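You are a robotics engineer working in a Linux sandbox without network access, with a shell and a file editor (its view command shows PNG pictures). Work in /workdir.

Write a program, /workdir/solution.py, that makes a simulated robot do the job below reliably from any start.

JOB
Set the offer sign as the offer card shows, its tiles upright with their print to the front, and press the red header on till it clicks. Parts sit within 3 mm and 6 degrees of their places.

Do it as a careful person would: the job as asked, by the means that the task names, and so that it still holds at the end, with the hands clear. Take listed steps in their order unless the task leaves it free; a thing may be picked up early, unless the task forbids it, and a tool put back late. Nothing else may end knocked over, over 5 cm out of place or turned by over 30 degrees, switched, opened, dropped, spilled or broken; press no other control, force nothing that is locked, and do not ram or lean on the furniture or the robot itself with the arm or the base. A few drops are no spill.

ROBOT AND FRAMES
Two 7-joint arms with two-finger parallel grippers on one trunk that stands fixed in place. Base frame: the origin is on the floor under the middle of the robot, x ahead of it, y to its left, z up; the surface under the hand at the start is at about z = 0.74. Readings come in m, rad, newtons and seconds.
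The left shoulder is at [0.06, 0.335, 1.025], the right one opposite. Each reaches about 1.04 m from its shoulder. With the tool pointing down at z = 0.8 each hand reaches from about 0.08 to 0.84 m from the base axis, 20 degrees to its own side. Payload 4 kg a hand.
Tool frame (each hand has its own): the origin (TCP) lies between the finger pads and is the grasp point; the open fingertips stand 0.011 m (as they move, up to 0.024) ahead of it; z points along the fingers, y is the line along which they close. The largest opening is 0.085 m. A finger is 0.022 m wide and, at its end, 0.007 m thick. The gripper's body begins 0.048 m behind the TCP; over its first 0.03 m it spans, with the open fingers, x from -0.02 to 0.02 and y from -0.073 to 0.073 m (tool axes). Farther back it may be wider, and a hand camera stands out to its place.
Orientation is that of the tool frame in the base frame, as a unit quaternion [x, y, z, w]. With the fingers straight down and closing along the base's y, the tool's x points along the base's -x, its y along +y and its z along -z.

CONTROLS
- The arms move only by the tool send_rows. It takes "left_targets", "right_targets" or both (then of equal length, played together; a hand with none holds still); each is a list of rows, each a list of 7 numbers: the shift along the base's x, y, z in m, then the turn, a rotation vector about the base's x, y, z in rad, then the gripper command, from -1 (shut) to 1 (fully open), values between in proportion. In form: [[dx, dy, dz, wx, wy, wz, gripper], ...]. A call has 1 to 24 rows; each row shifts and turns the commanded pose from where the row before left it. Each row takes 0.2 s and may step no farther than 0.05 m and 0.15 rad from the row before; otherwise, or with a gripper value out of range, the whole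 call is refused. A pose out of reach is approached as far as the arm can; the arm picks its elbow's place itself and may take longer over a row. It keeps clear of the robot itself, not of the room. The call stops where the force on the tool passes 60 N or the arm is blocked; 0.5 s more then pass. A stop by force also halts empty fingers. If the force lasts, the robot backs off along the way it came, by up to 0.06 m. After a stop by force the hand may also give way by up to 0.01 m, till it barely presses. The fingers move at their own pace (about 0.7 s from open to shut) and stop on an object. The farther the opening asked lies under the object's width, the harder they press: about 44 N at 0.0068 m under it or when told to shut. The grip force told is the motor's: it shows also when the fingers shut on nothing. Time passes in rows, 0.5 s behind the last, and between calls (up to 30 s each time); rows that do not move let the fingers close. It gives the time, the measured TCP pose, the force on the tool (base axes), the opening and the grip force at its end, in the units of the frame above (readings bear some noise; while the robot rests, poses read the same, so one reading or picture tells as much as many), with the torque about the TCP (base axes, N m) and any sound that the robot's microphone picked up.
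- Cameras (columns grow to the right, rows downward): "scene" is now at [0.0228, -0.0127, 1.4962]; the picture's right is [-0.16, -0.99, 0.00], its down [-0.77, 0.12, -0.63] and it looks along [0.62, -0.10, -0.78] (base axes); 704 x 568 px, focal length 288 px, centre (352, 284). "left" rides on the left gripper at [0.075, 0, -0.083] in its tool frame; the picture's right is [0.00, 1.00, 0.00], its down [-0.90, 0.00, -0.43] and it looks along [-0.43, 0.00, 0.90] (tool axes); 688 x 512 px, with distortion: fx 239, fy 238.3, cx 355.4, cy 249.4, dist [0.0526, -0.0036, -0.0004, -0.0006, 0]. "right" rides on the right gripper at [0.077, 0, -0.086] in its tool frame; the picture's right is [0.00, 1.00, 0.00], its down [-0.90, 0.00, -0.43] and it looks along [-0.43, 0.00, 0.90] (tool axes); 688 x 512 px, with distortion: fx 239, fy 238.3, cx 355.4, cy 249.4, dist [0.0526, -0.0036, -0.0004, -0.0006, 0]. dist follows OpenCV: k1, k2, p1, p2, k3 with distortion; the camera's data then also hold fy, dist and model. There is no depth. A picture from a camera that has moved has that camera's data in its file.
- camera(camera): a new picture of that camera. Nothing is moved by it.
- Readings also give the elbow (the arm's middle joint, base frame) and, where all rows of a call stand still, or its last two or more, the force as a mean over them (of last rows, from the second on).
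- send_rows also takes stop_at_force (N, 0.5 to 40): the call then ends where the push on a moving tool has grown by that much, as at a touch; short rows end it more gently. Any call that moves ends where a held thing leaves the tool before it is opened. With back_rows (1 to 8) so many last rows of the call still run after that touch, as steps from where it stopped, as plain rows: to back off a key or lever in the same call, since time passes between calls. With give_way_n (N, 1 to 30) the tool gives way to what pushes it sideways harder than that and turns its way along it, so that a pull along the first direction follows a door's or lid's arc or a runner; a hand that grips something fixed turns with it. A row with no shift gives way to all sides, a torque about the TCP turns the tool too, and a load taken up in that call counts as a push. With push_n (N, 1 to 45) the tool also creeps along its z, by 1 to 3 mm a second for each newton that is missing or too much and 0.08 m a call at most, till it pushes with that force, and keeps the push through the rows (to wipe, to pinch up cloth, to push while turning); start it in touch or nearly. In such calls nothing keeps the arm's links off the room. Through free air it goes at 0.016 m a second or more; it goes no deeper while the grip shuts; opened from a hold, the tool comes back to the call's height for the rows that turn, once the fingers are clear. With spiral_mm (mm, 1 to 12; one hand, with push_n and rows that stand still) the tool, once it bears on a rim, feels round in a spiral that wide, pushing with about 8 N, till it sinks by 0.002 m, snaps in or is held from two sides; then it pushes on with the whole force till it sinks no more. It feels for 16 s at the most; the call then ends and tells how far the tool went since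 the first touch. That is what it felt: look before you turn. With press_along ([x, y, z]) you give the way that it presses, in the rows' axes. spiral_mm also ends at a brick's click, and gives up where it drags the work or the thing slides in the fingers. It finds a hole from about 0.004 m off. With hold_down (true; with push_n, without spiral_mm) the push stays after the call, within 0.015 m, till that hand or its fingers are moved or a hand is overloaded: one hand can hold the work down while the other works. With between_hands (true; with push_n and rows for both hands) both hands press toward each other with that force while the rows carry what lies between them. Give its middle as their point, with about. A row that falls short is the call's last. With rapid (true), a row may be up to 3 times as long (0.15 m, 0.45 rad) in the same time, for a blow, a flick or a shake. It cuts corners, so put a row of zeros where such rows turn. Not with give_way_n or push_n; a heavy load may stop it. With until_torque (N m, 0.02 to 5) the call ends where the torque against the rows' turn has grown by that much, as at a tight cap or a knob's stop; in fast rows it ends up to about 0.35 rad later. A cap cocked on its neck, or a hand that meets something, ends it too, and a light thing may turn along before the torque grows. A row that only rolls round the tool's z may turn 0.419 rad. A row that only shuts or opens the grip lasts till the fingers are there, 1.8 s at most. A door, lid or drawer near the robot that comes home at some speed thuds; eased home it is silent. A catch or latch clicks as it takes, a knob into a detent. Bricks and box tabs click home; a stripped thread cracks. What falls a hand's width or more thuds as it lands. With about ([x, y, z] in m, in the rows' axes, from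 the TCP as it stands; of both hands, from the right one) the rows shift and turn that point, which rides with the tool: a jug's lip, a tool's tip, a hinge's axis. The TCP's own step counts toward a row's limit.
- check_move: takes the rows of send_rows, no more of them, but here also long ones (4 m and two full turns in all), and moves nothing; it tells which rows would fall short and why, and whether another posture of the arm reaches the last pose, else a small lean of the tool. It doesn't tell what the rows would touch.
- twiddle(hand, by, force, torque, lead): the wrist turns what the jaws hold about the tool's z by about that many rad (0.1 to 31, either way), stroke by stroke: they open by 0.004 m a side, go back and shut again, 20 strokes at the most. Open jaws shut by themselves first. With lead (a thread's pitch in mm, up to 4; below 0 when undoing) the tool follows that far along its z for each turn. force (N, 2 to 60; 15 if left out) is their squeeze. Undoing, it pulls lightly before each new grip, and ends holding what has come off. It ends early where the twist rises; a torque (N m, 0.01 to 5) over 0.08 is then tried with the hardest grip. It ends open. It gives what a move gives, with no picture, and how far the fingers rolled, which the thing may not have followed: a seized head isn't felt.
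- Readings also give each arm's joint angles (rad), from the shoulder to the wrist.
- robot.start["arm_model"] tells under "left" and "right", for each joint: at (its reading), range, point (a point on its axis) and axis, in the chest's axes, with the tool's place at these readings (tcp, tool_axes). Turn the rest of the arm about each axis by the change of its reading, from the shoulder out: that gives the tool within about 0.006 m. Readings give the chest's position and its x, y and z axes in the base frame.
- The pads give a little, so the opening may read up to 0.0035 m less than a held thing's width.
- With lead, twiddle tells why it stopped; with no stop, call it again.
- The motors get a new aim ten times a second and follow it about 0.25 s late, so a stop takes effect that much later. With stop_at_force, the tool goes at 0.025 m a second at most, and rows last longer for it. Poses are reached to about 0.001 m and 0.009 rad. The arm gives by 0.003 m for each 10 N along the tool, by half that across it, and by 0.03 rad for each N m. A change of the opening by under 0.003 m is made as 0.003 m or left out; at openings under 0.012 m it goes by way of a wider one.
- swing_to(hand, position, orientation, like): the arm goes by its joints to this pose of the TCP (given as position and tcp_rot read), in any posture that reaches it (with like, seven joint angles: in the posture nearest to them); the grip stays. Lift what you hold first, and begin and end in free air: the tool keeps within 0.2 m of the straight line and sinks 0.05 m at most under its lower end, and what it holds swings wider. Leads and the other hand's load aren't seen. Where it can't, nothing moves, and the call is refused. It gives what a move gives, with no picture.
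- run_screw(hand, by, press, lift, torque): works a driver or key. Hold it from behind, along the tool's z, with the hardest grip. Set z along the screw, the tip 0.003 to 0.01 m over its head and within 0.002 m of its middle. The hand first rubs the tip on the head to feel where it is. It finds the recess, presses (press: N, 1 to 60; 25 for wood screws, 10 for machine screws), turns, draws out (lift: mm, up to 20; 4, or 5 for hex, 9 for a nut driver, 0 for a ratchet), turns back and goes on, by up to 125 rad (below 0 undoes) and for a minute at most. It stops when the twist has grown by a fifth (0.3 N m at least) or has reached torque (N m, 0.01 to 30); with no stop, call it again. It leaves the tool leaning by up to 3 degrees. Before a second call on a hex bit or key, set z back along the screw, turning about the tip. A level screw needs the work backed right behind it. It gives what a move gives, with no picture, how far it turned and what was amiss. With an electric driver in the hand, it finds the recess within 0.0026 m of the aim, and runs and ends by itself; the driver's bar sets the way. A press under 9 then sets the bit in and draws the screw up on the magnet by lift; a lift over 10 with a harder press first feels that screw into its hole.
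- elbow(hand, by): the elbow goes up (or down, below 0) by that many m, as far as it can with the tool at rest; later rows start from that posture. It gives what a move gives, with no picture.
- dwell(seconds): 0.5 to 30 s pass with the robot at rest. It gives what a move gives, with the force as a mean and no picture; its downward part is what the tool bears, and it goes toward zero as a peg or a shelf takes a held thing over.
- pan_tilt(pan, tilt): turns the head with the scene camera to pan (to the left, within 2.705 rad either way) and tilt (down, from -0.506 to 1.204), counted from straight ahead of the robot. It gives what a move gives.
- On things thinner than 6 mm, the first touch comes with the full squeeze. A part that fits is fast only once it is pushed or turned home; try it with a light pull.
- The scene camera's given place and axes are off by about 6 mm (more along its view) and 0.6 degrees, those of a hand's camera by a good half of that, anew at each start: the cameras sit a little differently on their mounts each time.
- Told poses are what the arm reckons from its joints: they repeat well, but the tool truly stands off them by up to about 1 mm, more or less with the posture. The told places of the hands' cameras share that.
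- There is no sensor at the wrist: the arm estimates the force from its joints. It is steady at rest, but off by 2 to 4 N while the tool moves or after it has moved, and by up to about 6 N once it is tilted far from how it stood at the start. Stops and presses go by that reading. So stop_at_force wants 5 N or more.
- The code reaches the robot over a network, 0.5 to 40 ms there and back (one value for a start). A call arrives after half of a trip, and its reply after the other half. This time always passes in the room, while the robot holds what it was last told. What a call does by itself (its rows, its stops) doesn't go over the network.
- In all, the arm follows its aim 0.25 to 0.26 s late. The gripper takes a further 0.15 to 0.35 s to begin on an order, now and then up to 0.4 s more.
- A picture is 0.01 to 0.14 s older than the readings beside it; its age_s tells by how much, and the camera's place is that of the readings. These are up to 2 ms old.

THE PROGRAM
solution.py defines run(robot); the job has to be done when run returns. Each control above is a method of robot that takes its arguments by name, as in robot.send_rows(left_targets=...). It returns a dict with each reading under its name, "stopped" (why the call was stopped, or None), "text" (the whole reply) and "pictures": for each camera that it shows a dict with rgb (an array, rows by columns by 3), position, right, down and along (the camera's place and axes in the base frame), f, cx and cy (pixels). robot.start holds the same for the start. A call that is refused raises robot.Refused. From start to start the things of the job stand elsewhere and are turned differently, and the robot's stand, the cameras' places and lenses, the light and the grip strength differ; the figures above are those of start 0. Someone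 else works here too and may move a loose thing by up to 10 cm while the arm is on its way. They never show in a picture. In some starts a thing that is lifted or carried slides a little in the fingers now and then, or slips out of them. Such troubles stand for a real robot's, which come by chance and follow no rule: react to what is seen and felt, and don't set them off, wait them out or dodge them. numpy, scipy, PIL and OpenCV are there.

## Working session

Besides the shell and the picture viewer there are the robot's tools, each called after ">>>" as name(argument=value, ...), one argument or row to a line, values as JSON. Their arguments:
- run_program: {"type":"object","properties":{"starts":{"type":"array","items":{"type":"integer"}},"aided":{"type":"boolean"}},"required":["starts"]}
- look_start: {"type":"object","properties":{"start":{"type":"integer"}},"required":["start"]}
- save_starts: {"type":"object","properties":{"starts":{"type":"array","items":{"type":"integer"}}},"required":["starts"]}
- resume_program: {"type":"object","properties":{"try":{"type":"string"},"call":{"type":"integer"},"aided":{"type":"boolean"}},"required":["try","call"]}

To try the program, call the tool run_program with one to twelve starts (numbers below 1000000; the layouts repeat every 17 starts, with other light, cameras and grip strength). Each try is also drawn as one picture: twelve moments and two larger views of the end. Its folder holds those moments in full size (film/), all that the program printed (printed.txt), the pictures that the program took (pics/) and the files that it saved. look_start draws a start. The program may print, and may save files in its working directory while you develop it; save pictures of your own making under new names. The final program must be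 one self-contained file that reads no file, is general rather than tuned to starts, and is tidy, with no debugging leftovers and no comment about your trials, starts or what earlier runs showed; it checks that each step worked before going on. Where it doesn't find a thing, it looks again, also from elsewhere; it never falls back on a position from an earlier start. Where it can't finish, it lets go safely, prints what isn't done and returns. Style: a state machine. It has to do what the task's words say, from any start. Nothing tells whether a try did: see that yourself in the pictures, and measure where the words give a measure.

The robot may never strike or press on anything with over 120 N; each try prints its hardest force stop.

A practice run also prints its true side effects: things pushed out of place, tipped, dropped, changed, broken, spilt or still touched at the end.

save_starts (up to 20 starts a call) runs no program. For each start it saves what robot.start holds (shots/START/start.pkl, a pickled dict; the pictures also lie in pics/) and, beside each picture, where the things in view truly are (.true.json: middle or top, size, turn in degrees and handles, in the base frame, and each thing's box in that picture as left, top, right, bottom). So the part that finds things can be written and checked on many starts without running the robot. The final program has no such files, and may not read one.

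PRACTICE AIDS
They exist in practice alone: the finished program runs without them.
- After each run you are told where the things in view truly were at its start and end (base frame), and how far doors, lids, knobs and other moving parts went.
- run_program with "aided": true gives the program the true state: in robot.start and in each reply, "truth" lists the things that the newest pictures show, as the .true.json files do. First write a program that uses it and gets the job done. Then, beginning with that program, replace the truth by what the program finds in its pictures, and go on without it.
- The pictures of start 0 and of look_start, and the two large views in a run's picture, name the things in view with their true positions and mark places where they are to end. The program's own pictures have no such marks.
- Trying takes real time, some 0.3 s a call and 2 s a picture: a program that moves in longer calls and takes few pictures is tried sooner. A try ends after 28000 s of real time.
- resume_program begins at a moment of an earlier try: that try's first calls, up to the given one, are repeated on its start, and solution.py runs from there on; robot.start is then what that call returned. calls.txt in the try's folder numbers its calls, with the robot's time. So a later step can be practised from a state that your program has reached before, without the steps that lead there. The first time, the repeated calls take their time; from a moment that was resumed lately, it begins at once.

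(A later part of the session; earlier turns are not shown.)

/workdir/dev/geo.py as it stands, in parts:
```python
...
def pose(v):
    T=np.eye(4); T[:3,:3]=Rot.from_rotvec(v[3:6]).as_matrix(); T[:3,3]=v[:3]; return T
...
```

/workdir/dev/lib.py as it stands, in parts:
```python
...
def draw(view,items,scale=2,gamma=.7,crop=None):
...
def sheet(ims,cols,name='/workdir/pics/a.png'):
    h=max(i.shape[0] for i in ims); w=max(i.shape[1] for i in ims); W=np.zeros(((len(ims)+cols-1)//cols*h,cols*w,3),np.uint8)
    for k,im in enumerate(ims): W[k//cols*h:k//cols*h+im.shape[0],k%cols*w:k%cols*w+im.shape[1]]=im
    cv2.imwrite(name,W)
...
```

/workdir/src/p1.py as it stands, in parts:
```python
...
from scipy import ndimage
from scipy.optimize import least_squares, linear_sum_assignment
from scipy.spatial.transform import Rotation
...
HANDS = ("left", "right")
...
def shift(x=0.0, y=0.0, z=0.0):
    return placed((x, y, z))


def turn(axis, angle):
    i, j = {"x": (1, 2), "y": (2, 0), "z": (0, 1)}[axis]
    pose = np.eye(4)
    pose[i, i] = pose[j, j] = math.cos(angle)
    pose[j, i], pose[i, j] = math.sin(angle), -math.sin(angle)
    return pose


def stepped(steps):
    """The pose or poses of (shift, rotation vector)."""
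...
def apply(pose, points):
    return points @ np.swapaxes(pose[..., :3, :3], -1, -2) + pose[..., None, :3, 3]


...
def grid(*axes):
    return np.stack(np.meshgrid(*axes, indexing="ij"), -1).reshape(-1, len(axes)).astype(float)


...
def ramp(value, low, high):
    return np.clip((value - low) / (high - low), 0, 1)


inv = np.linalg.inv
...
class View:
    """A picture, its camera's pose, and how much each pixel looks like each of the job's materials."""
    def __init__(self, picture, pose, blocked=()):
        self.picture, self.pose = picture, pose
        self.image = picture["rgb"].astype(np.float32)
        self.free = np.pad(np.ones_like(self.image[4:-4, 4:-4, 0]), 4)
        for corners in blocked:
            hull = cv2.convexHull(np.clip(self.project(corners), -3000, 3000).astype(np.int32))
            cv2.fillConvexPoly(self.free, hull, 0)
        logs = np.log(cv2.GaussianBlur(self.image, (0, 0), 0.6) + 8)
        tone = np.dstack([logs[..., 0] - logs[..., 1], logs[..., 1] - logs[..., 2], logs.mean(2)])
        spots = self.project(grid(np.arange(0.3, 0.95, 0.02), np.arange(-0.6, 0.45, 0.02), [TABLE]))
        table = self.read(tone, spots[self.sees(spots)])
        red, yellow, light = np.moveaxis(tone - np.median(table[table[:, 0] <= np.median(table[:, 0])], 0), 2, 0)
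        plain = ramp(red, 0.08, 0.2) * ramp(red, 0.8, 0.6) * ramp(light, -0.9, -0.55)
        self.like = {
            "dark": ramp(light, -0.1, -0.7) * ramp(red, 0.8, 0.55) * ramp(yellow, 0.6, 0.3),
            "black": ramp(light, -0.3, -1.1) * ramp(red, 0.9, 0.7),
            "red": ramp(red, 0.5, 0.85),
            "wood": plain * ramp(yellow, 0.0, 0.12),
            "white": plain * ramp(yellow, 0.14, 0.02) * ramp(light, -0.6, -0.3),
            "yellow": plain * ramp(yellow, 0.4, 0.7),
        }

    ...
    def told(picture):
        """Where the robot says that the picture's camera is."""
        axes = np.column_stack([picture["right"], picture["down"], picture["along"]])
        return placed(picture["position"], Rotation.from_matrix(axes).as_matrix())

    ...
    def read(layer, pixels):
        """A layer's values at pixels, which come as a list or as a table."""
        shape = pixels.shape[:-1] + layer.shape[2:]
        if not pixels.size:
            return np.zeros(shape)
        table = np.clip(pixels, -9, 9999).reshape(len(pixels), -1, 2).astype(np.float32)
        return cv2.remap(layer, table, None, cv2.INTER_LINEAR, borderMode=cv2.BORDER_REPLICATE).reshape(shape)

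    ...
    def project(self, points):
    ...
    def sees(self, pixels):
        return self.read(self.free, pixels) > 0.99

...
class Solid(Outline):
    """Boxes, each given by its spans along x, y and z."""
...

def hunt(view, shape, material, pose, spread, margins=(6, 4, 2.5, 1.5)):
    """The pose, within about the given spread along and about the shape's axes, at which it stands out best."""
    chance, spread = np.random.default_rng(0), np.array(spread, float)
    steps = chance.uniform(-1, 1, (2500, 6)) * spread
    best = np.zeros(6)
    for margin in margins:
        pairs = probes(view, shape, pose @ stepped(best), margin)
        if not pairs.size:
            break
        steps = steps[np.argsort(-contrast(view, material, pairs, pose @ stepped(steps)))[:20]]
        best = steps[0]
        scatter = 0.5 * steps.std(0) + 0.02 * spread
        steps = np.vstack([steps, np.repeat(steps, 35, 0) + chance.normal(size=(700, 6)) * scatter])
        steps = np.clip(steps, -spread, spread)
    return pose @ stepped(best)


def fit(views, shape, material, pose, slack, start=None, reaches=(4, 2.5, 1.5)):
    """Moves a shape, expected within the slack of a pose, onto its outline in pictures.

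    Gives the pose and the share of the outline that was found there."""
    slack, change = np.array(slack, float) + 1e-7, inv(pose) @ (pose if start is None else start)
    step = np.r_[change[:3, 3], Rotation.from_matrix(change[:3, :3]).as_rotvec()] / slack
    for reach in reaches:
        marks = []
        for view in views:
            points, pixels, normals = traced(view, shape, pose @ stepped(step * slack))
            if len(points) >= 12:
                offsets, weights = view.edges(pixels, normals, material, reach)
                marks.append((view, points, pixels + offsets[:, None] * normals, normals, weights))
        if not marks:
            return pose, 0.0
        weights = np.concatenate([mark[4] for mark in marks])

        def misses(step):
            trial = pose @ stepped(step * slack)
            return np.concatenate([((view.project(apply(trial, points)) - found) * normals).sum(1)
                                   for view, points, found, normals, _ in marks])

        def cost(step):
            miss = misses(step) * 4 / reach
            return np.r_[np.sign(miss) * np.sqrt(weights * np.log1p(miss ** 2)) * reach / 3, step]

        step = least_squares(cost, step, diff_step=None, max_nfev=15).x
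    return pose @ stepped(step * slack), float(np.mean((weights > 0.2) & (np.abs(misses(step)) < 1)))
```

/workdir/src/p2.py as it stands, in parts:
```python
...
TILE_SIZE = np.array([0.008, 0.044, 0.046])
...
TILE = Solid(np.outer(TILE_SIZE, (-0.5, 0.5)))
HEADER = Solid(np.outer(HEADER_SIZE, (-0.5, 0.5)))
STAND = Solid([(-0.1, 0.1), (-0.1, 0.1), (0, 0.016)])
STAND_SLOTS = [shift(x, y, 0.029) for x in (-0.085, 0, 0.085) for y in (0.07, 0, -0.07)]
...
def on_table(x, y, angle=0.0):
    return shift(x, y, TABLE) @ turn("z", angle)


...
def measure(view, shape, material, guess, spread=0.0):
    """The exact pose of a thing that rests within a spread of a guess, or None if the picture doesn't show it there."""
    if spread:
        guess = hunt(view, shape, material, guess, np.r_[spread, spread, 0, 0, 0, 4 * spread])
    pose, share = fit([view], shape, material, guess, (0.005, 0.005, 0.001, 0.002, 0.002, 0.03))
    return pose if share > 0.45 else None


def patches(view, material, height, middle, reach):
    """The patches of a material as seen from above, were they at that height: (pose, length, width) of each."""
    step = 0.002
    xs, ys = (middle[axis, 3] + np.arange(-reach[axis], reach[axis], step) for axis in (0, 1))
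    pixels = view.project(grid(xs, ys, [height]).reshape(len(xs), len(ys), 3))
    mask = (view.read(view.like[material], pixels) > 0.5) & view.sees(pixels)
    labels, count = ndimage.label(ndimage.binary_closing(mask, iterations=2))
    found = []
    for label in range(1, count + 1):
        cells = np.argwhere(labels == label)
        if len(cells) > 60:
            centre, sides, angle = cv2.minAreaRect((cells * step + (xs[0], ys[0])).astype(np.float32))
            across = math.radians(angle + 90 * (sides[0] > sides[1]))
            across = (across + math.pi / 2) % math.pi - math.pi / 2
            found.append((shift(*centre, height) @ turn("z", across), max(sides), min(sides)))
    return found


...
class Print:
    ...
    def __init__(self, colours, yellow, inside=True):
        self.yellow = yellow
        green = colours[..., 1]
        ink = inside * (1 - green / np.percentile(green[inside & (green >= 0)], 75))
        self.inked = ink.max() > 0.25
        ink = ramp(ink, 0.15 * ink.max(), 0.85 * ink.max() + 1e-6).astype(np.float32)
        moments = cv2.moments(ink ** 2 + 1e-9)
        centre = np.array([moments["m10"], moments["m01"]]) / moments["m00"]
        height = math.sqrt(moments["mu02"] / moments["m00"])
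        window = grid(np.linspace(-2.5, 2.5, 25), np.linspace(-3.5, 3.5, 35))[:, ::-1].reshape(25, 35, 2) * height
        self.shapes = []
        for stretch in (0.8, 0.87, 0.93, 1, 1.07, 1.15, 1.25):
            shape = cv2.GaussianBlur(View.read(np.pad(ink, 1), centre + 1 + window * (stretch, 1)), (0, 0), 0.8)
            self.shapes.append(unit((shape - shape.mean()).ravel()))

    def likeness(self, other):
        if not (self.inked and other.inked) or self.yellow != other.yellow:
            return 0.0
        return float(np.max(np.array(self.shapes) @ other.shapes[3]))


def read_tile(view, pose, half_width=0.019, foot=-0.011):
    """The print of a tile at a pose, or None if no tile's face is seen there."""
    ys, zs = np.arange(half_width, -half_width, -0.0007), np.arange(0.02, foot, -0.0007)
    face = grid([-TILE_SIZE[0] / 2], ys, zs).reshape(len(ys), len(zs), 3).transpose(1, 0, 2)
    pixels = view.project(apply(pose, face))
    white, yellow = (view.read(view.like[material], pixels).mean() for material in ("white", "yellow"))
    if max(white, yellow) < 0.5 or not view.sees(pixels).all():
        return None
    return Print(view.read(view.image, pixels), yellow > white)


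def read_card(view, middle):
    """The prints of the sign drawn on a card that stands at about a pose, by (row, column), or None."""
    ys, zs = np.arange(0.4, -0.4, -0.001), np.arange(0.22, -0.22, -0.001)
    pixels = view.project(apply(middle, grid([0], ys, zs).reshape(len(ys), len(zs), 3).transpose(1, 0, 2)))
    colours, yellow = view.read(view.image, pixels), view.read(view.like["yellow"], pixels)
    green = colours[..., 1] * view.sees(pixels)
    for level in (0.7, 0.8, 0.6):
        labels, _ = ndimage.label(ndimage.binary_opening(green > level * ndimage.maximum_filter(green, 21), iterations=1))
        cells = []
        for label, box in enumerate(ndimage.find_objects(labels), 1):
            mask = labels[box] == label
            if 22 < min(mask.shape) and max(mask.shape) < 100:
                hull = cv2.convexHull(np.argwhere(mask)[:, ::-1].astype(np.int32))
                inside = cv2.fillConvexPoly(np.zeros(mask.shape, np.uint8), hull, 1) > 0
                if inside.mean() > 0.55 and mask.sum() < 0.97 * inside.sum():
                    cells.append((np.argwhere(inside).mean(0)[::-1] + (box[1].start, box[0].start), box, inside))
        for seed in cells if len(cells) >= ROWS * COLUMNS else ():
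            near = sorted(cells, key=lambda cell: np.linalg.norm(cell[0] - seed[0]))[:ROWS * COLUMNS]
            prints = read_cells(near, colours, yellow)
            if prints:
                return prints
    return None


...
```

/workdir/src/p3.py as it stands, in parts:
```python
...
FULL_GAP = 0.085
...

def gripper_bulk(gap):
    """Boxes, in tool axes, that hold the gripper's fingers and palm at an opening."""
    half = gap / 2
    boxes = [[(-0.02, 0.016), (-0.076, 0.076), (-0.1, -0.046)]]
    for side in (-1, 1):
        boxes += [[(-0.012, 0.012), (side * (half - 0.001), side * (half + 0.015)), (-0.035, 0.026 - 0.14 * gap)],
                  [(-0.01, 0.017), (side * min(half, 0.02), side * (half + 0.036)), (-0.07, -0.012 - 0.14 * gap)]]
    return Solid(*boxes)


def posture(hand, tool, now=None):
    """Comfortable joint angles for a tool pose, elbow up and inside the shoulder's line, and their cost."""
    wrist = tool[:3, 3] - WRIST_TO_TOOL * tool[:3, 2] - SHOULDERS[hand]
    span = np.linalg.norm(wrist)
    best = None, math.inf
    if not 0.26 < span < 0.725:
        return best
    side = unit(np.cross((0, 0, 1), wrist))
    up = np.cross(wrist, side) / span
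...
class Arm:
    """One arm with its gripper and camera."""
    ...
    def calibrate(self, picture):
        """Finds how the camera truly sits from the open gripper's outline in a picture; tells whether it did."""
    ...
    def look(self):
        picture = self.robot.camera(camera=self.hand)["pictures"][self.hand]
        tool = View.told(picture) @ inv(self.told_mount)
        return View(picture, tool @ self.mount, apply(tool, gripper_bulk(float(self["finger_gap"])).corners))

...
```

View /workdir/pics/a.png

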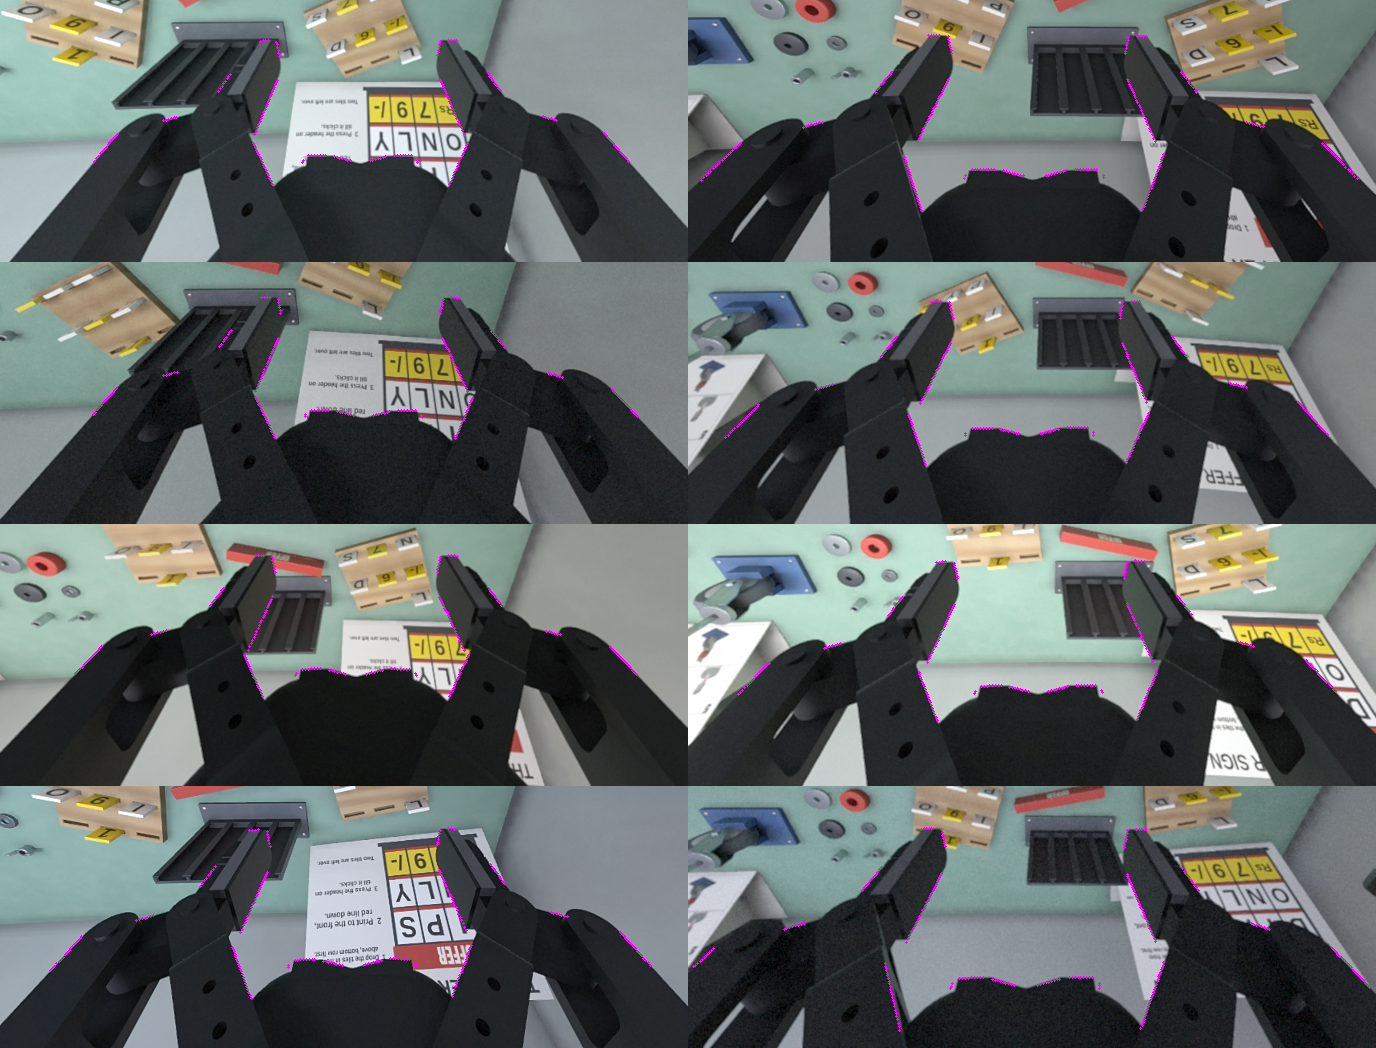

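```bash
cd /workdir; cat > dev/ld.py <<'E'
import sys; sys.path.insert(0,'/workdir/dev')
from lib import *
def load(f):
    d=pickle.load(open(f,'rb'))
    if 'pic' not in d: return View(d,View.told(d))
    if 'bulk' in d: return View(d['pic'],d['pose'],d['bulk'])
    gap=d['last'].get('left_finger_gap' if 'left' in f or 'card' in f else 'right_finger_gap')
    return View(d['pic'],d['pose'],apply(d['pose']@inv(d['mount']),gripper_bulk(gap).corners))
E
python3 - <<'E'
import sys; sys.path.insert(0,'dev')
from ld import *
ims=[]
for r in ('007_start0','007_start5'):
    for n in ('card','stand_left','stand_right'):
        v=load(f'runs/{r}/{n}.pkl'); im=v.image[:,:,::-1].copy(); im[v.free==0]+=[40,0,0]; ims.append(np.clip(im,0,255).astype(np.uint8))
sheet([ims[k] for k in (0,3,1,4,2,5)],2)
E
```

```text
(no output)
```

View /workdir/pics/a.png

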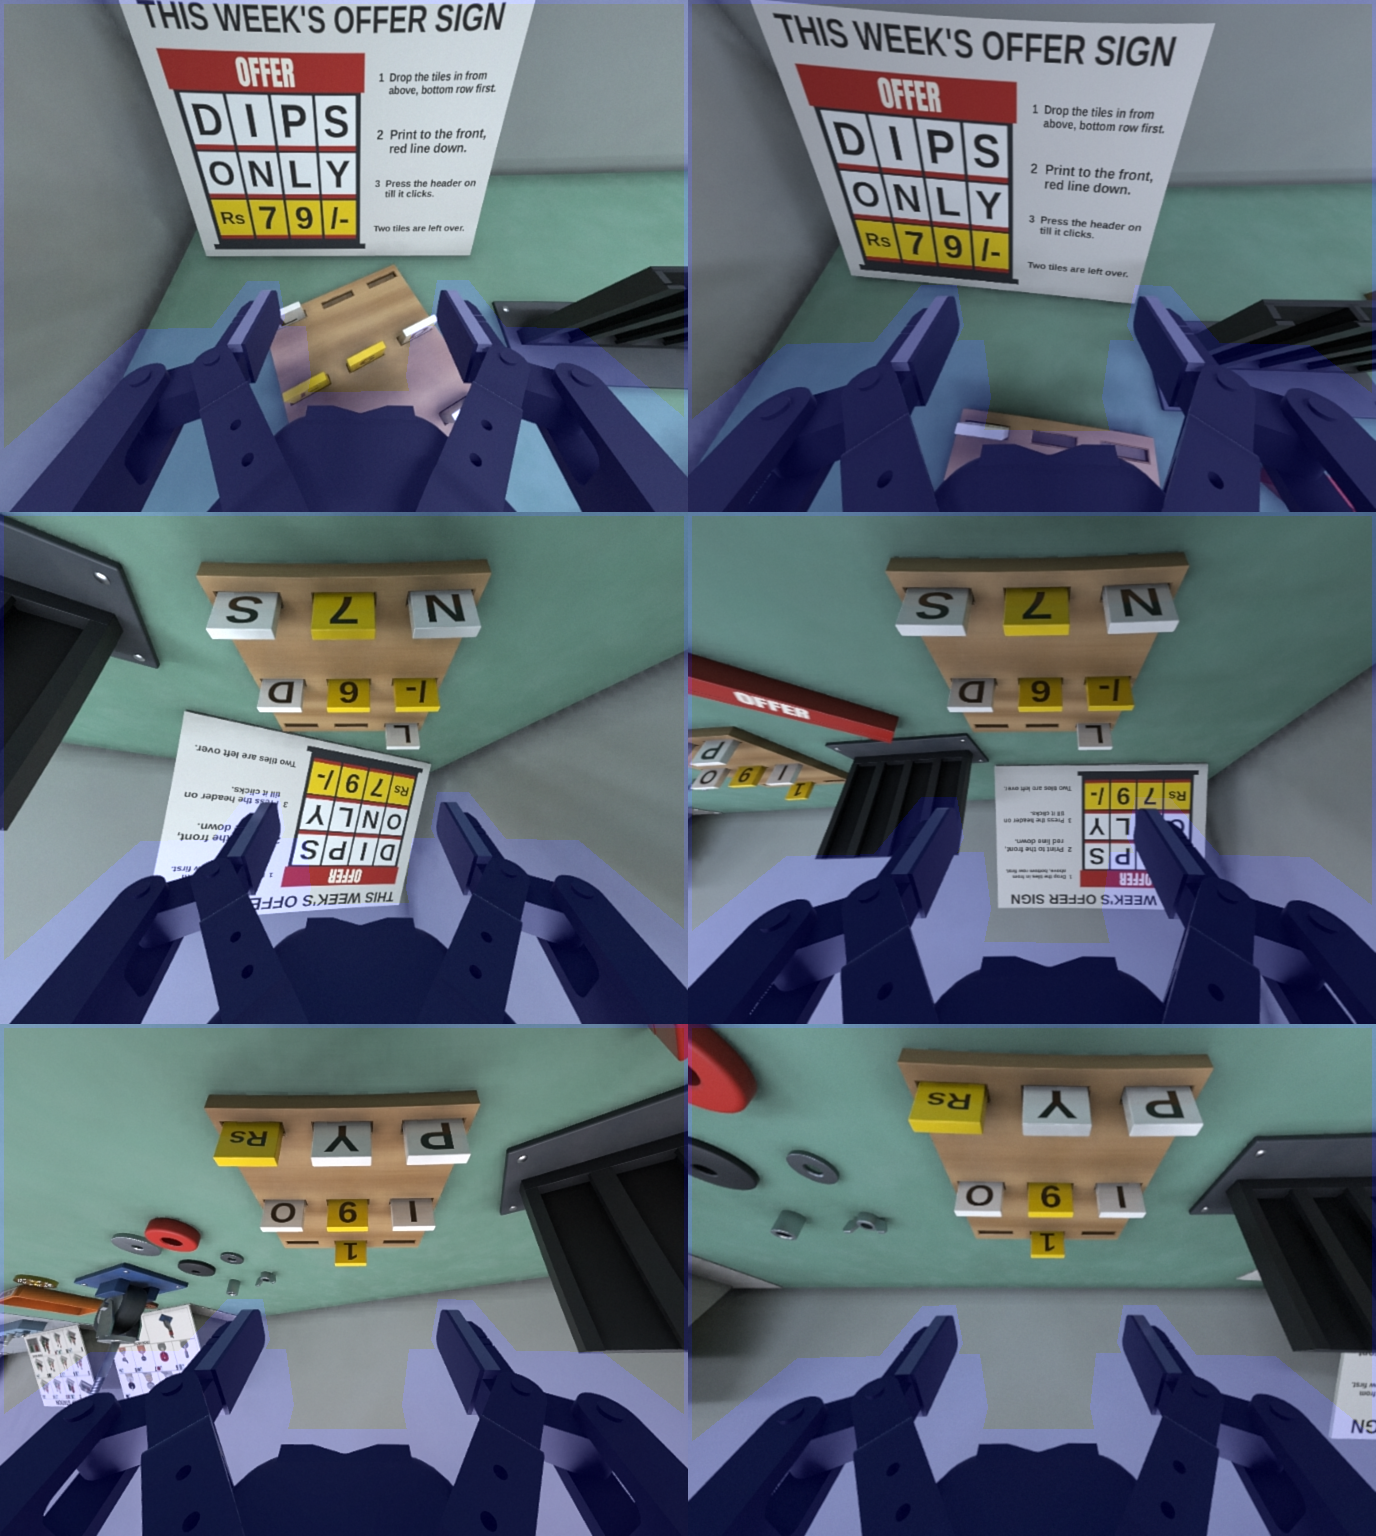

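```bash
cd /workdir; python3 - <<'E'
s=open('src/p3.py').read()
a=s.index("def gripper_bulk"); b=s.index("def posture")
s=s[:a]+'''def gripper_bulk(gap):
    """The corners, in tool axes, of the palm, the fingers and their links at an opening."""
    half, advance = gap / 2, 0.013 * (1 - (gap / FULL_GAP) ** 2)
    parts = [grid((-0.03, 0.012), (-0.04, 0.04), (-0.09, -0.047))]
    for side in (-1, 1):
        joints = [(half, advance - 0.036), (half + 0.01, advance - 0.023), (half + 0.034, advance - 0.031),
                  (0.078, -0.085), (0.002, -0.075)]
        parts.append(np.array([(x, side * y, z) for x in (-0.012, 0.017) for y, z in joints]))
        parts.append(grid((-0.012, 0.012), (side * (half - 0.001), side * (half + 0.014)), (advance - 0.035, advance + 0.013)))
    return parts


'''+s[b:]
s=s.replace('apply(tool, gripper_bulk(float(self["finger_gap"])).corners))','[apply(tool, part) for part in gripper_bulk(float(self["finger_gap"]))])')
open('src/p3.py','w').write(s)
s=open('dev/ld.py').read()
s=s.replace("apply(d['pose']@inv(d['mount']),gripper_bulk(gap).corners))","[apply(d['pose']@inv(d['mount']),p) for p in gripper_bulk(gap)])")
open('dev/ld.py','w').write(s)
E
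python3 - <<'E'
import sys; sys.path.insert(0,'dev')
from ld import *
ims=[]
v=load('runs/007_start5/card.pkl'); middle=shift(1.01,.195,.87)
ys, zs = np.arange(0.4, -0.4, -0.001), np.arange(0.22, -0.22, -0.001)
pixels = v.project(apply(middle, grid([0], ys, zs).reshape(len(ys), len(zs), 3).transpose(1, 0, 2)))
c=v.read(v.image,pixels); green=c[...,1]*v.sees(pixels)
ims.append(c[:,:,::-1].astype(np.uint8)); m=ndimage.binary_opening(green > .7 * ndimage.maximum_filter(green, 21)); ims.append(np.dstack([m*255]*3).astype(np.uint8))
for r,S in (('007_start0',[(.646,.202,.433),(.608,-.376,-.444)]),('007_start5',[(.626,.195,-.133),(.785,-.364,.019)])):
    for h,s in zip(HANDS,S):
        o=load(f'runs/{r}/over_{h}.pkl'); p=measure(o,STAND,'wood',on_table(*s),.035); v=load(f'runs/{r}/stand_{h}.pkl'); p2=measure(v,STAND,'wood',p); print(vec(p),vec(p2))
        im=draw(o,[(STAND,p)],1); im[o.free==0]//=2
        row=[]
        for sl in STAND_SLOTS:
            ys, zs = np.arange(.026,-.026,-.0006), np.arange(0.027, -.023, -0.0006)
            px=v.project(apply(p2@sl,grid([-.004], ys, zs).reshape(len(ys), len(zs), 3).transpose(1, 0, 2))); row.append(np.vstack([v.read(v.image,px)[:,:,::-1],np.dstack([255*v.read(v.like['white'],px)]*2+[255*v.read(v.like['yellow'],px)])]))
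        ims.append(np.vstack([np.hstack(row).astype(np.uint8),np.pad(im[100:372],((0,0),(0,np.hstack(row).shape[1]-688),(0,0)))]))
sheet(ims,2)
E
```

```text
Traceback (most recent call last):
  File "<stdin>", line 11, in <module>
  File "/workdir/dev/lib.py", line 19, in vec
    def vec(T): return np.r_[T[:3,3],Rotation.from_matrix(T[:3,:3]).as_rotvec()]
                             ~^^^^^^
TypeError: 'NoneType' object is not subscriptable
```

```bash
cd /workdir; cat > dev/d1.py <<'E'
import sys; sys.path.insert(0,'dev')
from ld import *
ims=[]
v=load('runs/007_start5/card.pkl'); middle=shift(1.01,.195,.87)
ys, zs = np.arange(0.4, -0.4, -0.001), np.arange(0.22, -0.22, -0.001)
pixels = v.project(apply(middle, grid([0], ys, zs).reshape(len(ys), len(zs), 3).transpose(1, 0, 2)))
c=v.read(v.image,pixels); green=c[...,1]*v.sees(pixels)
ims.append(c[:,:,::-1].astype(np.uint8)); m=ndimage.binary_opening(green > .7 * ndimage.maximum_filter(green, 21)); ims.append(np.dstack([m*255]*3).astype(np.uint8))
SL=(0.005, 0.005, 0.001, 0.002, 0.002, 0.03)
for r,S in (('007_start0',[(.646,.202,.433),(.608,-.376,-.444)]),('007_start5',[(.626,.195,-.133),(.785,-.364,.019)])):
    for h,s in zip(HANDS,S):
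        o=load(f'runs/{r}/over_{h}.pkl'); g=hunt(o,STAND,'wood',on_table(*s),(.035,.035,0,0,0,.14)); p,q=fit([o],STAND,'wood',g,SL); v=load(f'runs/{r}/stand_{h}.pkl'); p2,q2=fit([v],STAND,'wood',p,SL); print(vec(g),vec(p),q,vec(p2),q2)
        im=draw(o,[(STAND,p)],1); im[o.free==0]//=2
        row=[]
        for sl in STAND_SLOTS:
            ys, zs = np.arange(.026,-.026,-.0006), np.arange(0.027, -.023, -0.0006)
            px=v.project(apply(p2@sl,grid([-.004], ys, zs).reshape(len(ys), len(zs), 3).transpose(1, 0, 2))); row.append(np.vstack([v.read(v.image,px)[:,:,::-1],np.dstack([255*v.read(v.like['white'],px)]*2+[255*v.read(v.like['yellow'],px)])]))
        ims.append(np.vstack([np.hstack(row).astype(np.uint8),np.pad(im[100:450],((0,0),(0,np.hstack(row).shape[1]-688),(0,0)))]))
sheet(ims,2)
E
python3 dev/d1.py
```

```text
[0.6455 0.1906 0.74   0.     0.     0.4461] [ 0.6455  0.1906  0.74   -0.     -0.      0.4461] 0.8838709677419355 [ 0.6455  0.1906  0.74   -0.     -0.      0.4461] 0.2485207100591716
[ 0.608  -0.3835  0.74    0.      0.     -0.4208] [ 0.608  -0.3835  0.74    0.      0.     -0.4208] 0.7987421383647799 [ 0.608  -0.3835  0.74    0.      0.     -0.4208] 0.06547619047619048
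[ 0.6124  0.193   0.74    0.      0.     -0.1187] [ 0.6124  0.193   0.74    0.      0.     -0.1187] 0.9125 [ 0.6124  0.193   0.74    0.      0.     -0.1187] 0.4764705882352941
[ 0.7659 -0.3561  0.74    0.      0.      0.0047] [ 0.7659 -0.3561  0.74    0.      0.      0.0047] 0.675 [ 0.7659 -0.3561  0.74    0.      0.      0.0047] 0.2
```

```bash
cd /workdir; python3 - <<'E'
s=open('src/p1.py').read()
a=s.index("        def cost(step):"); b=s.index("    return pose @ stepped(step * slack), float(")
s=s[:a]+'''        for _ in range(6):
            miss = misses(step)
            slopes = np.array([misses(step + 0.01 * axis) - miss for axis in np.eye(6)]) / 0.01
            trust = 2 * weights / (1 + (3 * miss / reach) ** 2)
            step = step - np.linalg.solve(slopes * trust @ slopes.T + np.eye(6), slopes @ (trust * miss) + step)
'''+s[b:]
s=s.replace("import least_squares, linear_sum_assignment","import linear_sum_assignment")
open('src/p1.py','w').write(s)
E
python3 dev/d1.py
```

```text
[0.6455 0.1906 0.74   0.     0.     0.4461] [ 0.6458  0.1895  0.7387  0.0004 -0.0002  0.4431] 0.8774193548387097 [ 0.6418  0.1907  0.7377 -0.0013  0.0033  0.445 ] 0.7647058823529411
[ 0.608  -0.3835  0.74    0.      0.     -0.4208] [ 0.6072 -0.3832  0.7384  0.0001  0.0003 -0.4274] 0.89937106918239 [ 0.606  -0.3863  0.7385  0.0003  0.0006 -0.4295] 0.4880952380952381
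[ 0.6124  0.193   0.74    0.      0.     -0.1187] [ 0.6121  0.1922  0.7387 -0.0002  0.0006 -0.1197] 0.90625 [ 0.6119  0.1932  0.7389 -0.001   0.0005 -0.121 ] 0.6882352941176471
[ 0.7659 -0.3561  0.74    0.      0.      0.0047] [ 0.7647 -0.3562  0.7391 -0.0001  0.0003  0.0015] 0.86875 [ 0.7639 -0.3569  0.7383 -0.001   0.0002  0.    ] 0.7352941176470589
```

View /workdir/pics/a.png

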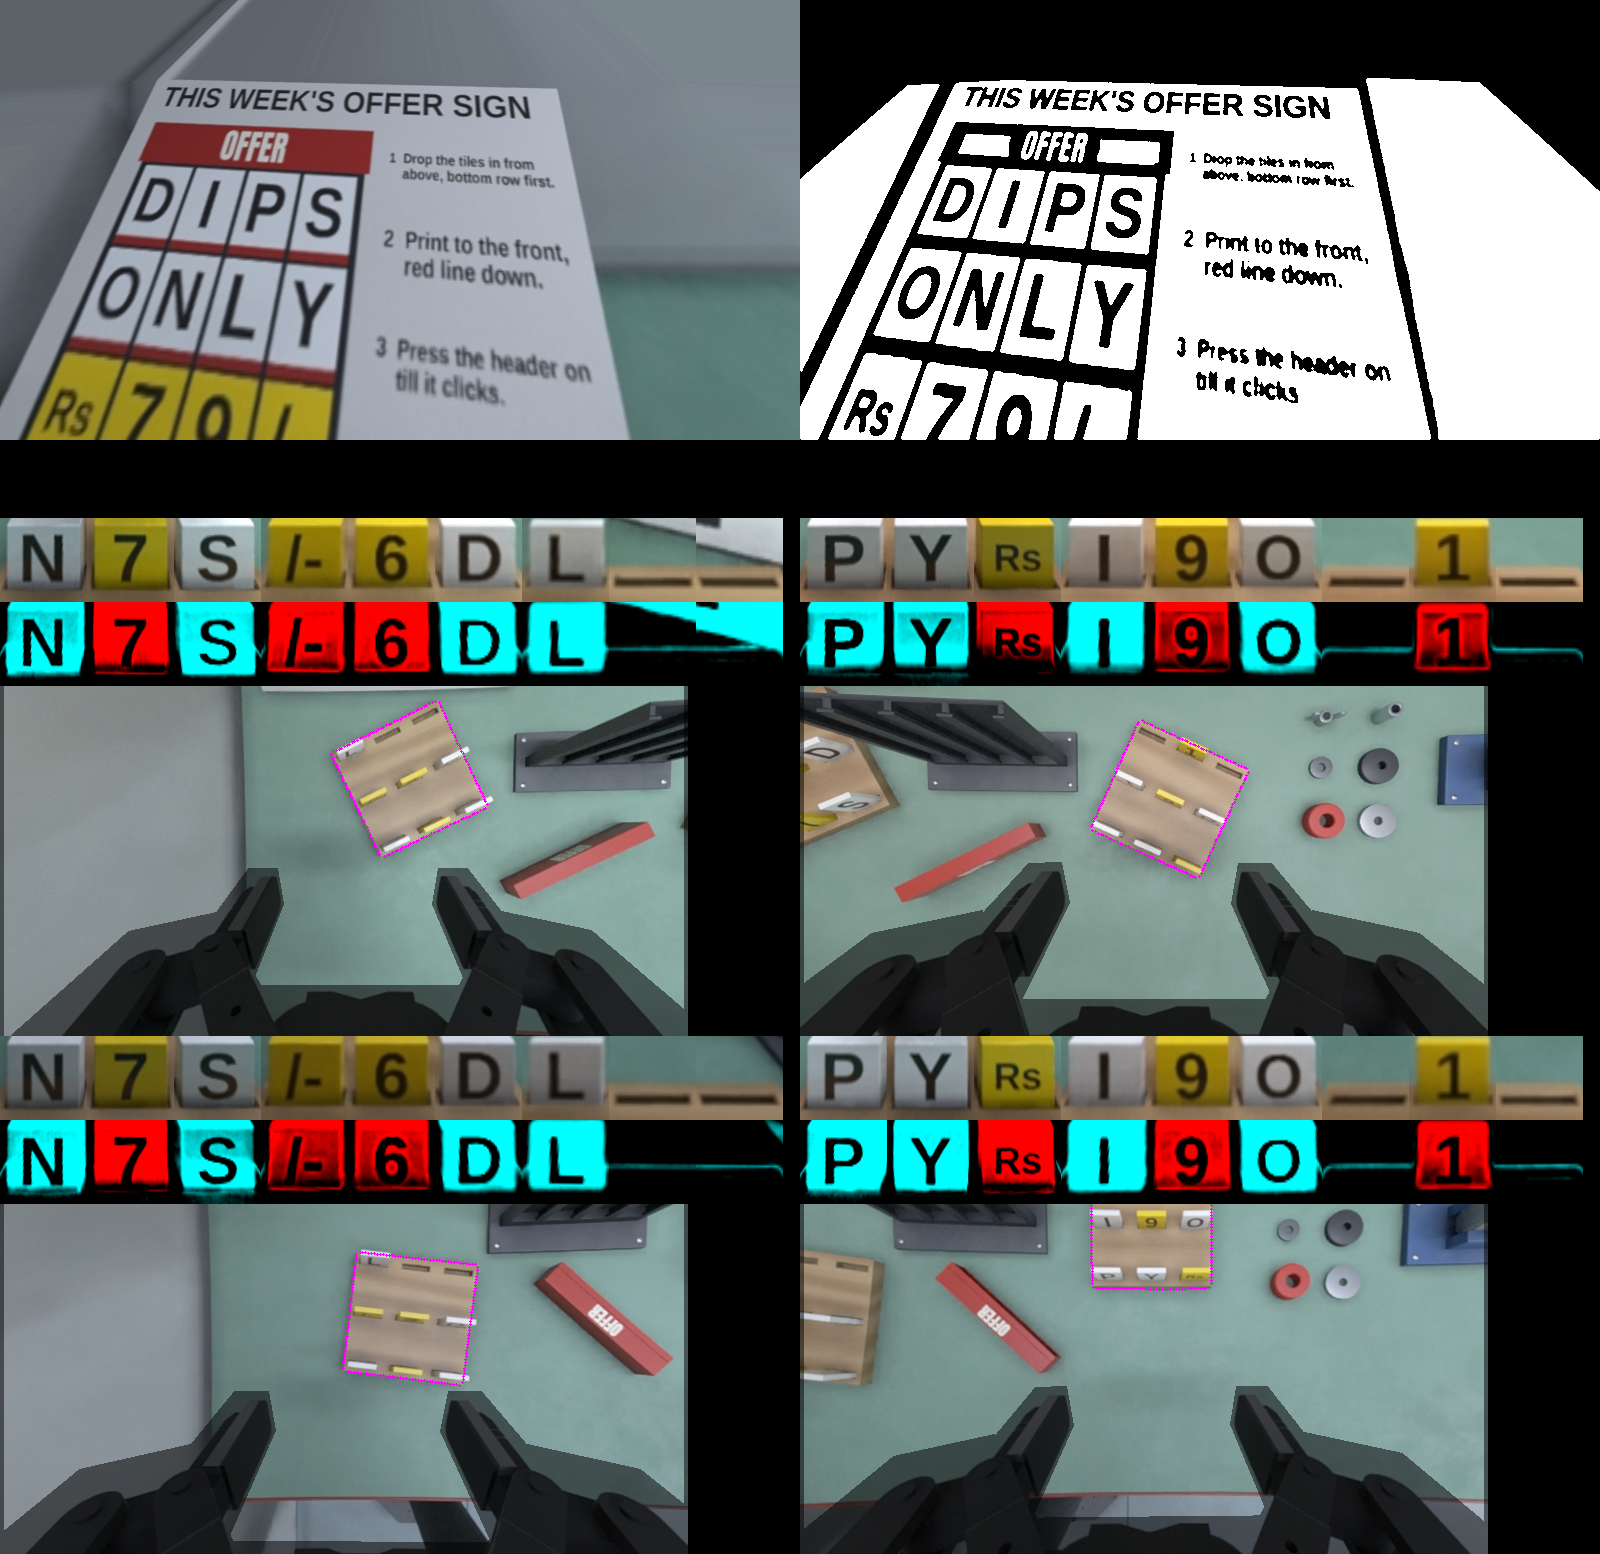

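```bash
cd /workdir; python3 - <<'E'
s=open('src/p1.py').read()
s=s.replace('''"yellow": plain * ramp(yellow, 0.4, 0.7),''','''"yellow": ramp(yellow, 0.4, 0.7) * ramp(red, 1.0, 0.8),''')
s=s.replace('''"white": plain * ramp(yellow, 0.14, 0.02) * ramp(light, -0.6, -0.3),''','''"white": plain * ramp(yellow, 0.14, 0.02) * ramp(light, -0.7, -0.35),''')
open('src/p1.py','w').write(s)
s=open('src/p2.py').read()
s=s.replace('''        green = colours[..., 1]
        ink = inside * (1 - green / np.percentile(green[inside & (green >= 0)], 75))
''','''        green = colours[..., 1] + 1
        ink = inside * (1 - green / ndimage.grey_closing(green, len(green) // 3))
''')
s=s.replace("def read_tile(view, pose, half_width=0.019, foot=-0.011):","def read_tile(view, pose, half_width=0.018):").replace("np.arange(0.02, foot, -0.0007)","np.arange(0.02, -0.014, -0.0007)").replace("if max(white, yellow) < 0.5 or","if max(white, yellow) < 0.3 or")
s=s.replace('''    """The prints of the sign drawn on a card that stands at about a pose, by (row, column), or None."""
    ys, zs = np.arange(0.4, -0.4, -0.001), np.arange(0.22, -0.22, -0.001)
    pixels = view.project(apply(middle, grid([0], ys, zs).reshape(len(ys), len(zs), 3).transpose(1, 0, 2)))
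''','''    """The prints of the sign drawn on a card that stands near a point, by (row, column), or None."""
    x, y, z = middle - view.pose[:3, 3]
    facing = shift(*middle) @ turn("z", math.atan2(y, x)) @ turn("y", math.atan2(-z, math.hypot(x, y)))
    pixels = view.project(apply(facing, upright_sheet(0, np.arange(0.4, -0.4, -0.001), np.arange(0.3, -0.3, -0.001))))
''')
s=s.replace('''    ys, zs = np.arange(half_width, -half_width, -0.0007), np.arange(0.02, -0.014, -0.0007)
    face = grid([-TILE_SIZE[0] / 2], ys, zs).reshape(len(ys), len(zs), 3).transpose(1, 0, 2)
''','''    face = upright_sheet(-TILE_SIZE[0] / 2, np.arange(half_width, -half_width, -0.0007), np.arange(0.02, -0.014, -0.0007))
''')
s=s.replace('''def read_tile(''','''def upright_sheet(x, ys, zs):
    """Points of an upright plane, laid out as the rows and columns of a picture."""
    return grid([x], ys, zs).reshape(len(ys), len(zs), 3).transpose(1, 0, 2)


def read_tile(''')
s=s.replace("(0.005, 0.005, 0.001, 0.002, 0.002, 0.03)","(0.005, 0.005, 0.0015, 0.005, 0.005, 0.03)")
open('src/p2.py','w').write(s)
E
cat > dev/d2.py <<'E'
import sys; sys.path.insert(0,'dev')
from ld import *
for r,F,S in (('007_start0',.669,[(.646,.202,.433),(.608,-.376,-.444)]),('007_start5',.79,[(.626,.195,-.133),(.785,-.364,.019)])):
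    card=read_card(load(f'runs/{r}/card.pkl'),np.array([F+.22,S[0][1],.87])); tiles={}
    for h,s in zip(HANDS,S):
        o=load(f'runs/{r}/over_{h}.pkl'); p=measure(o,STAND,'wood',on_table(*s),.035); v=load(f'runs/{r}/stand_{h}.pkl'); p2=measure(v,STAND,'wood',p,.008); print(vec(p),vec(p2))
        for k,sl in enumerate(STAND_SLOTS):
            t=read_tile(v,p2@sl)
            if t: tiles[h[0]+str(k)]=t
    M=np.array([[c.likeness(t) for t in tiles.values()] for c in card.values()]); K=list(tiles); print(K)
    for pl,m in zip(card,M): o=np.argsort(-m); print(pl,K[o[0]],m[o[0]].round(2),K[o[1]],m[o[1]].round(2),end=' | ')
    print()
    st=pickle.load(open(f'shots/{r[-1]}/start.pkl','rb'))
    for h in HANDS:
        class R: start=st
        for n in ['start','over_'+h,'stand_'+h]+['card']*(h=='left'):
            pic=st['pictures'][h] if n=='start' else pickle.load(open(f'runs/{r}/{n}.pkl','rb'))['pic']
            a=Arm(R,h); ok=a.calibrate(pic); print(h,n,ok,(vec(inv(a.told_mount)@a.mount)*1000).round(1))
E
python3 dev/d2.py
```

```text
[ 0.6458  0.1894  0.7386  0.0015 -0.0013  0.4433] [ 0.6417  0.1907  0.7376 -0.004   0.0053  0.4442]
[ 0.6072 -0.3832  0.7382  0.0004  0.001  -0.4273] [ 0.6142 -0.39    0.7375  0.0023  0.0187 -0.429 ]
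['l0', 'l1', 'l2', 'l3', 'l4', 'l5', 'l6', 'l8', 'r0', 'r1', 'r2', 'r3', 'r4', 'r5', 'r7']
(0, 0) r2 0.36 r7 0.34 | (0, 1) l1 0.98 r7 0.67 | (0, 2) r4 0.91 l4 0.82 | (0, 3) l3 0.99 l4 0.59 | (1, 0) r5 0.95 l5 0.93 | (1, 1) l0 0.99 r5 0.68 | (1, 2) l6 0.99 r3 0.64 | (1, 3) r1 0.83 r3 0.57 | (2, 0) l5 0.98 r0 0.95 | (2, 1) r3 1.0 l6 0.71 | (2, 2) l5 0.78 r0 0.74 | (2, 3) l2 0.99 l5 0.76 | 
left start True [ -0.5  -2.1 -11.3  -2.4  -2.9   3. ]
left over_left True [ -0.5  -2.1 -11.2  -2.5  -3.3   2.8]
left stand_left True [ -0.5  -2.1 -11.2  -2.7  -2.3   3. ]
left card True [ -0.5  -2.  -11.2  -2.3  -3.1   2.7]
right start True [ 1.7  2.2  4.1 -1.5 -2.1 -1.4]
right over_right True [ 1.7  2.3  4.1 -0.5 -2.  -1. ]
right stand_right True [ 1.7  2.3  4.  -0.3 -1.7 -0.9]
[ 0.6121  0.1922  0.7386 -0.0016  0.0022 -0.1198] [ 0.6142  0.1928  0.7386  0.      0.0098 -0.1193]
[ 0.7647 -0.3562  0.739  -0.0004  0.0006  0.0014] [ 0.7639 -0.3569  0.7383 -0.0024  0.0002 -0.0005]
['l0', 'l1', 'l2', 'l3', 'l4', 'l5', 'l6', 'r0', 'r1', 'r2', 'r3', 'r4', 'r5', 'r7']
(0, 0) r2 0.64 r7 0.36 | (0, 1) l1 1.0 r7 0.68 | (0, 2) r4 0.97 l4 0.82 | (0, 3) l3 0.99 l4 0.6 | (1, 0) r5 0.98 l5 0.92 | (1, 1) l0 0.99 l5 0.69 | (1, 2) l6 1.0 r3 0.6 | (1, 3) r1 0.98 r3 0.55 | (2, 0) l5 0.98 r5 0.93 | (2, 1) r3 1.0 l6 0.68 | (2, 2) r0 0.98 l5 0.78 | (2, 3) l2 0.98 l5 0.75 | 
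left start True [-0.6 -1.9  5.3  3.7 -0.8 -1.2]
left over_left True [-0.5 -1.9  5.3  2.9 -1.4 -1.3]
left stand_left True [-0.6 -1.9  5.3  3.1 -1.  -1.5]
left card True [-0.6 -1.9  5.3  3.1 -1.  -1.5]
right start True [ 1.2 -1.2 -1.4  0.2  3.4  2.7]
right over_right True [ 1.1 -1.1 -1.4  1.   3.5  2.1]
right stand_right True [ 1.2 -1.1 -1.4  1.2  3.7  2.6]
```

```bash
cd /workdir; python3 - <<'E'
s=open('src/p2.py').read()
s=s.replace('''HEADER = Solid(''','''STANDING_TILE = Solid([(-0.004, 0.004), (-0.022, 0.022), (-0.013, 0.023)])
HEADER = Solid(''')
s=s.replace('''def patches(''','''def find_standing_tile(view, guess, colour, spread):
    """The exact pose of a tile of a colour that stands in a slot near a guess, or None."""
    start = hunt(view, STANDING_TILE, colour, guess, (spread, spread, 0, 0, 0, 0.02), (3, 2, 1.5), 500)
    pose, share = fit([view], STANDING_TILE, colour, guess, (spread, spread, 0.001, 0.005, 0.02, 0.02), start, (2.5, 1.5))
    return pose if share > 0.4 else None


def patches(''')
open('src/p2.py','w').write(s)
s=open('src/p1.py').read()
s=s.replace("margins=(6, 4, 2.5, 1.5)):","margins=(6, 4, 2.5, 1.5), trials=2500):").replace("(2500, 6)","(trials, 6)")
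s=s.replace("np.repeat(steps, 35, 0) + chance.normal(size=(700, 6)) * scatter])","(steps + chance.normal(size=(trials // 70, 20, 6)) * scatter).reshape(-1, 6)])")
open('src/p1.py','w').write(s)
E
cat > dev/d2.py <<'E'
import sys; sys.path.insert(0,'dev')
from ld import *
ims=[]
for r,F,S in (('007_start0',.669,[(.646,.202,.433),(.608,-.376,-.444)]),('007_start5',.79,[(.626,.195,-.133),(.785,-.364,.019)])):
    card=read_card(load(f'runs/{r}/card.pkl'),np.array([F+.22,S[0][1],.87])); tiles={}
    for h,s in zip(HANDS,S):
        o=load(f'runs/{r}/over_{h}.pkl'); p=measure(o,STAND,'wood',on_table(*s),.035); v=load(f'runs/{r}/stand_{h}.pkl'); it=[]
        for k,sl in enumerate(STAND_SLOTS):
            for col in ('white','yellow'):
                t0=time.time(); q=find_standing_tile(v,p@sl,col,.01)
                if q is not None:
                    t=read_tile(v,q); print(h[0],k,col,(vec(inv(p@sl)@q)*1000).round(1),t is not None,round(time.time()-t0,2)); it.append((STANDING_TILE,q))
                    if t: tiles[h[0]+str(k)]=t
        ims.append(draw(v,it,2,crop=(700,420)))
    M=np.array([[c.likeness(t) for t in tiles.values()] for c in card.values()]); K=list(tiles); print(K); A=[];B=[]
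    for pl,m in zip(card,M): o=np.argsort(-m); print(pl,K[o[0]],m[o[0]].round(2),K[o[1]],m[o[1]].round(2),np.argmax(np.array(card[pl].shapes)@tiles[K[o[0]]].shapes[3]),end=' | '); A.append(card[pl].shapes[3].reshape(25,35)); B.append(tiles[K[o[0]]].shapes[3].reshape(25,35))
    print(); g=np.vstack([np.hstack(A),np.hstack(B)]); g=cv2.resize((g-g.min())/np.ptp(g)*255,(1400,166)).astype(np.uint8); g=np.dstack([g]*3); ims+=[g[:,:700],g[:,700:]]
sheet(ims,2)
E
python3 dev/d2.py
```

```text
l 0 white [-3.3  3.  -1.2 -2.3 20.1 -9. ] True 0.02
l 1 yellow [-3.7  2.7 -1.4  0.3 50.3  4.5] True 0.02
l 2 white [-2.8  2.4 -1.1  1.3 13.9 14.1] True 0.02
l 3 yellow [-5.8  1.9  0.4  0.5 29.8 -3.9] True 0.02
l 4 yellow [-5.1  3.  -0.  -0.4 27.7  5.8] True 0.02
l 5 white [-5.2  3.6  0.1  0.5 27.8  5. ] True 0.02
l 6 white [-5.8  2.  -0.3 -0.6  4.6  1.3] True 0.02
r 0 white [ 0.9 -2.9 -0.7 -0.6 -9.9 -2.2] True 0.02
r 1 white [  0.7  -3.3  -0.6   0.4 -16.7   0.4] True 0.02
r 2 yellow [-0.7 -3.2 -0.4  1.6 43.7 10.1] True 0.02
r 3 white [-0.8 -4.   0.4 -0.3 32.2 -6.1] True 0.02
r 4 yellow [-1.1 -3.3  0.4 -0.  32.   1.6] True 0.02
r 5 white [-1.2 -3.3  0.4  0.1 29.   1.3] True 0.02
r 7 yellow [-0.7 -3.2  0.3 -0.  12.   0.9] True 0.01
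['l0', 'l1', 'l2', 'l3', 'l4', 'l5', 'l6', 'r0', 'r1', 'r2', 'r3', 'r4', 'r5', 'r7']
(0, 0) r2 0.66 r7 0.33 6 | (0, 1) l1 0.97 r7 0.67 6 | (0, 2) r4 0.95 l4 0.82 6 | (0, 3) l3 0.99 l4 0.58 6 | (1, 0) r5 0.99 l5 0.94 5 | (1, 1) l0 0.99 l5 0.69 6 | (1, 2) l6 0.99 r3 0.59 6 | (1, 3) r1 0.98 r3 0.53 6 | (2, 0) l5 0.99 r5 0.94 5 | (2, 1) r3 0.99 l6 0.71 5 | (2, 2) r0 0.98 l5 0.78 6 | (2, 3) l2 0.99 l5 0.77 5 | 
l 0 white [-1.5  0.9 -0.3 -2.3 47.6 -5.3] True 0.02
l 1 yellow [-1.   0.8 -1.  -0.  43.2  2.9] True 0.02
l 2 white [-0.2  0.7 -0.5  1.4 -5.2  3.5] True 0.02
l 3 yellow [-1.5  0.6  0.4 -0.3 36.1 -3. ] True 0.02
l 4 yellow [-1.6  1.   0.5  0.2 36.   0.7] True 0.02
l 5 white [-1.7  0.9  0.5  0.4 28.3  0.5] True 0.02
l 6 white [ 0.7  0.5  0.2 -0.4  3.5 -0.9] True 0.02
r 0 white [ -1.   -0.4  -1.5  -3.3   6.9 -14. ] True 0.02
r 1 white [-1.4 -0.8 -1.3 -1.2 18.4 -2.7] True 0.04
r 2 yellow [-1.2 -0.7 -1.6  1.9  9.5 14.8] True 0.03
r 3 white [ -3.1  -1.4   0.1   0.2  39.9 -11. ] True 0.02
r 4 yellow [-2.9 -1.1 -0.2 -0.5 29.6 -3.3] True 0.02
r 5 white [-3.5 -0.1  0.2 -0.  31.8  3. ] True 0.02
r 7 yellow [-1.7 -0.5 -0.4  0.1  4.  -0.3] True 0.02
['l0', 'l1', 'l2', 'l3', 'l4', 'l5', 'l6', 'r0', 'r1', 'r2', 'r3', 'r4', 'r5', 'r7']
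(0, 0) r2 0.4 r7 0.35 6 | (0, 1) l1 0.88 r7 0.67 6 | (0, 2) r4 0.99 l4 0.81 5 | (0, 3) l3 0.97 l4 0.58 6 | (1, 0) r5 0.98 l5 0.93 4 | (1, 1) l0 0.98 l5 0.68 5 | (1, 2) l6 1.0 r3 0.62 6 | (1, 3) r1 0.94 r3 0.55 6 | (2, 0) l5 0.99 r5 0.92 5 | (2, 1) r3 1.0 l6 0.67 5 | (2, 2) r0 0.95 l5 0.79 6 | (2, 3) l2 0.99 l5 0.77 6 | 
```

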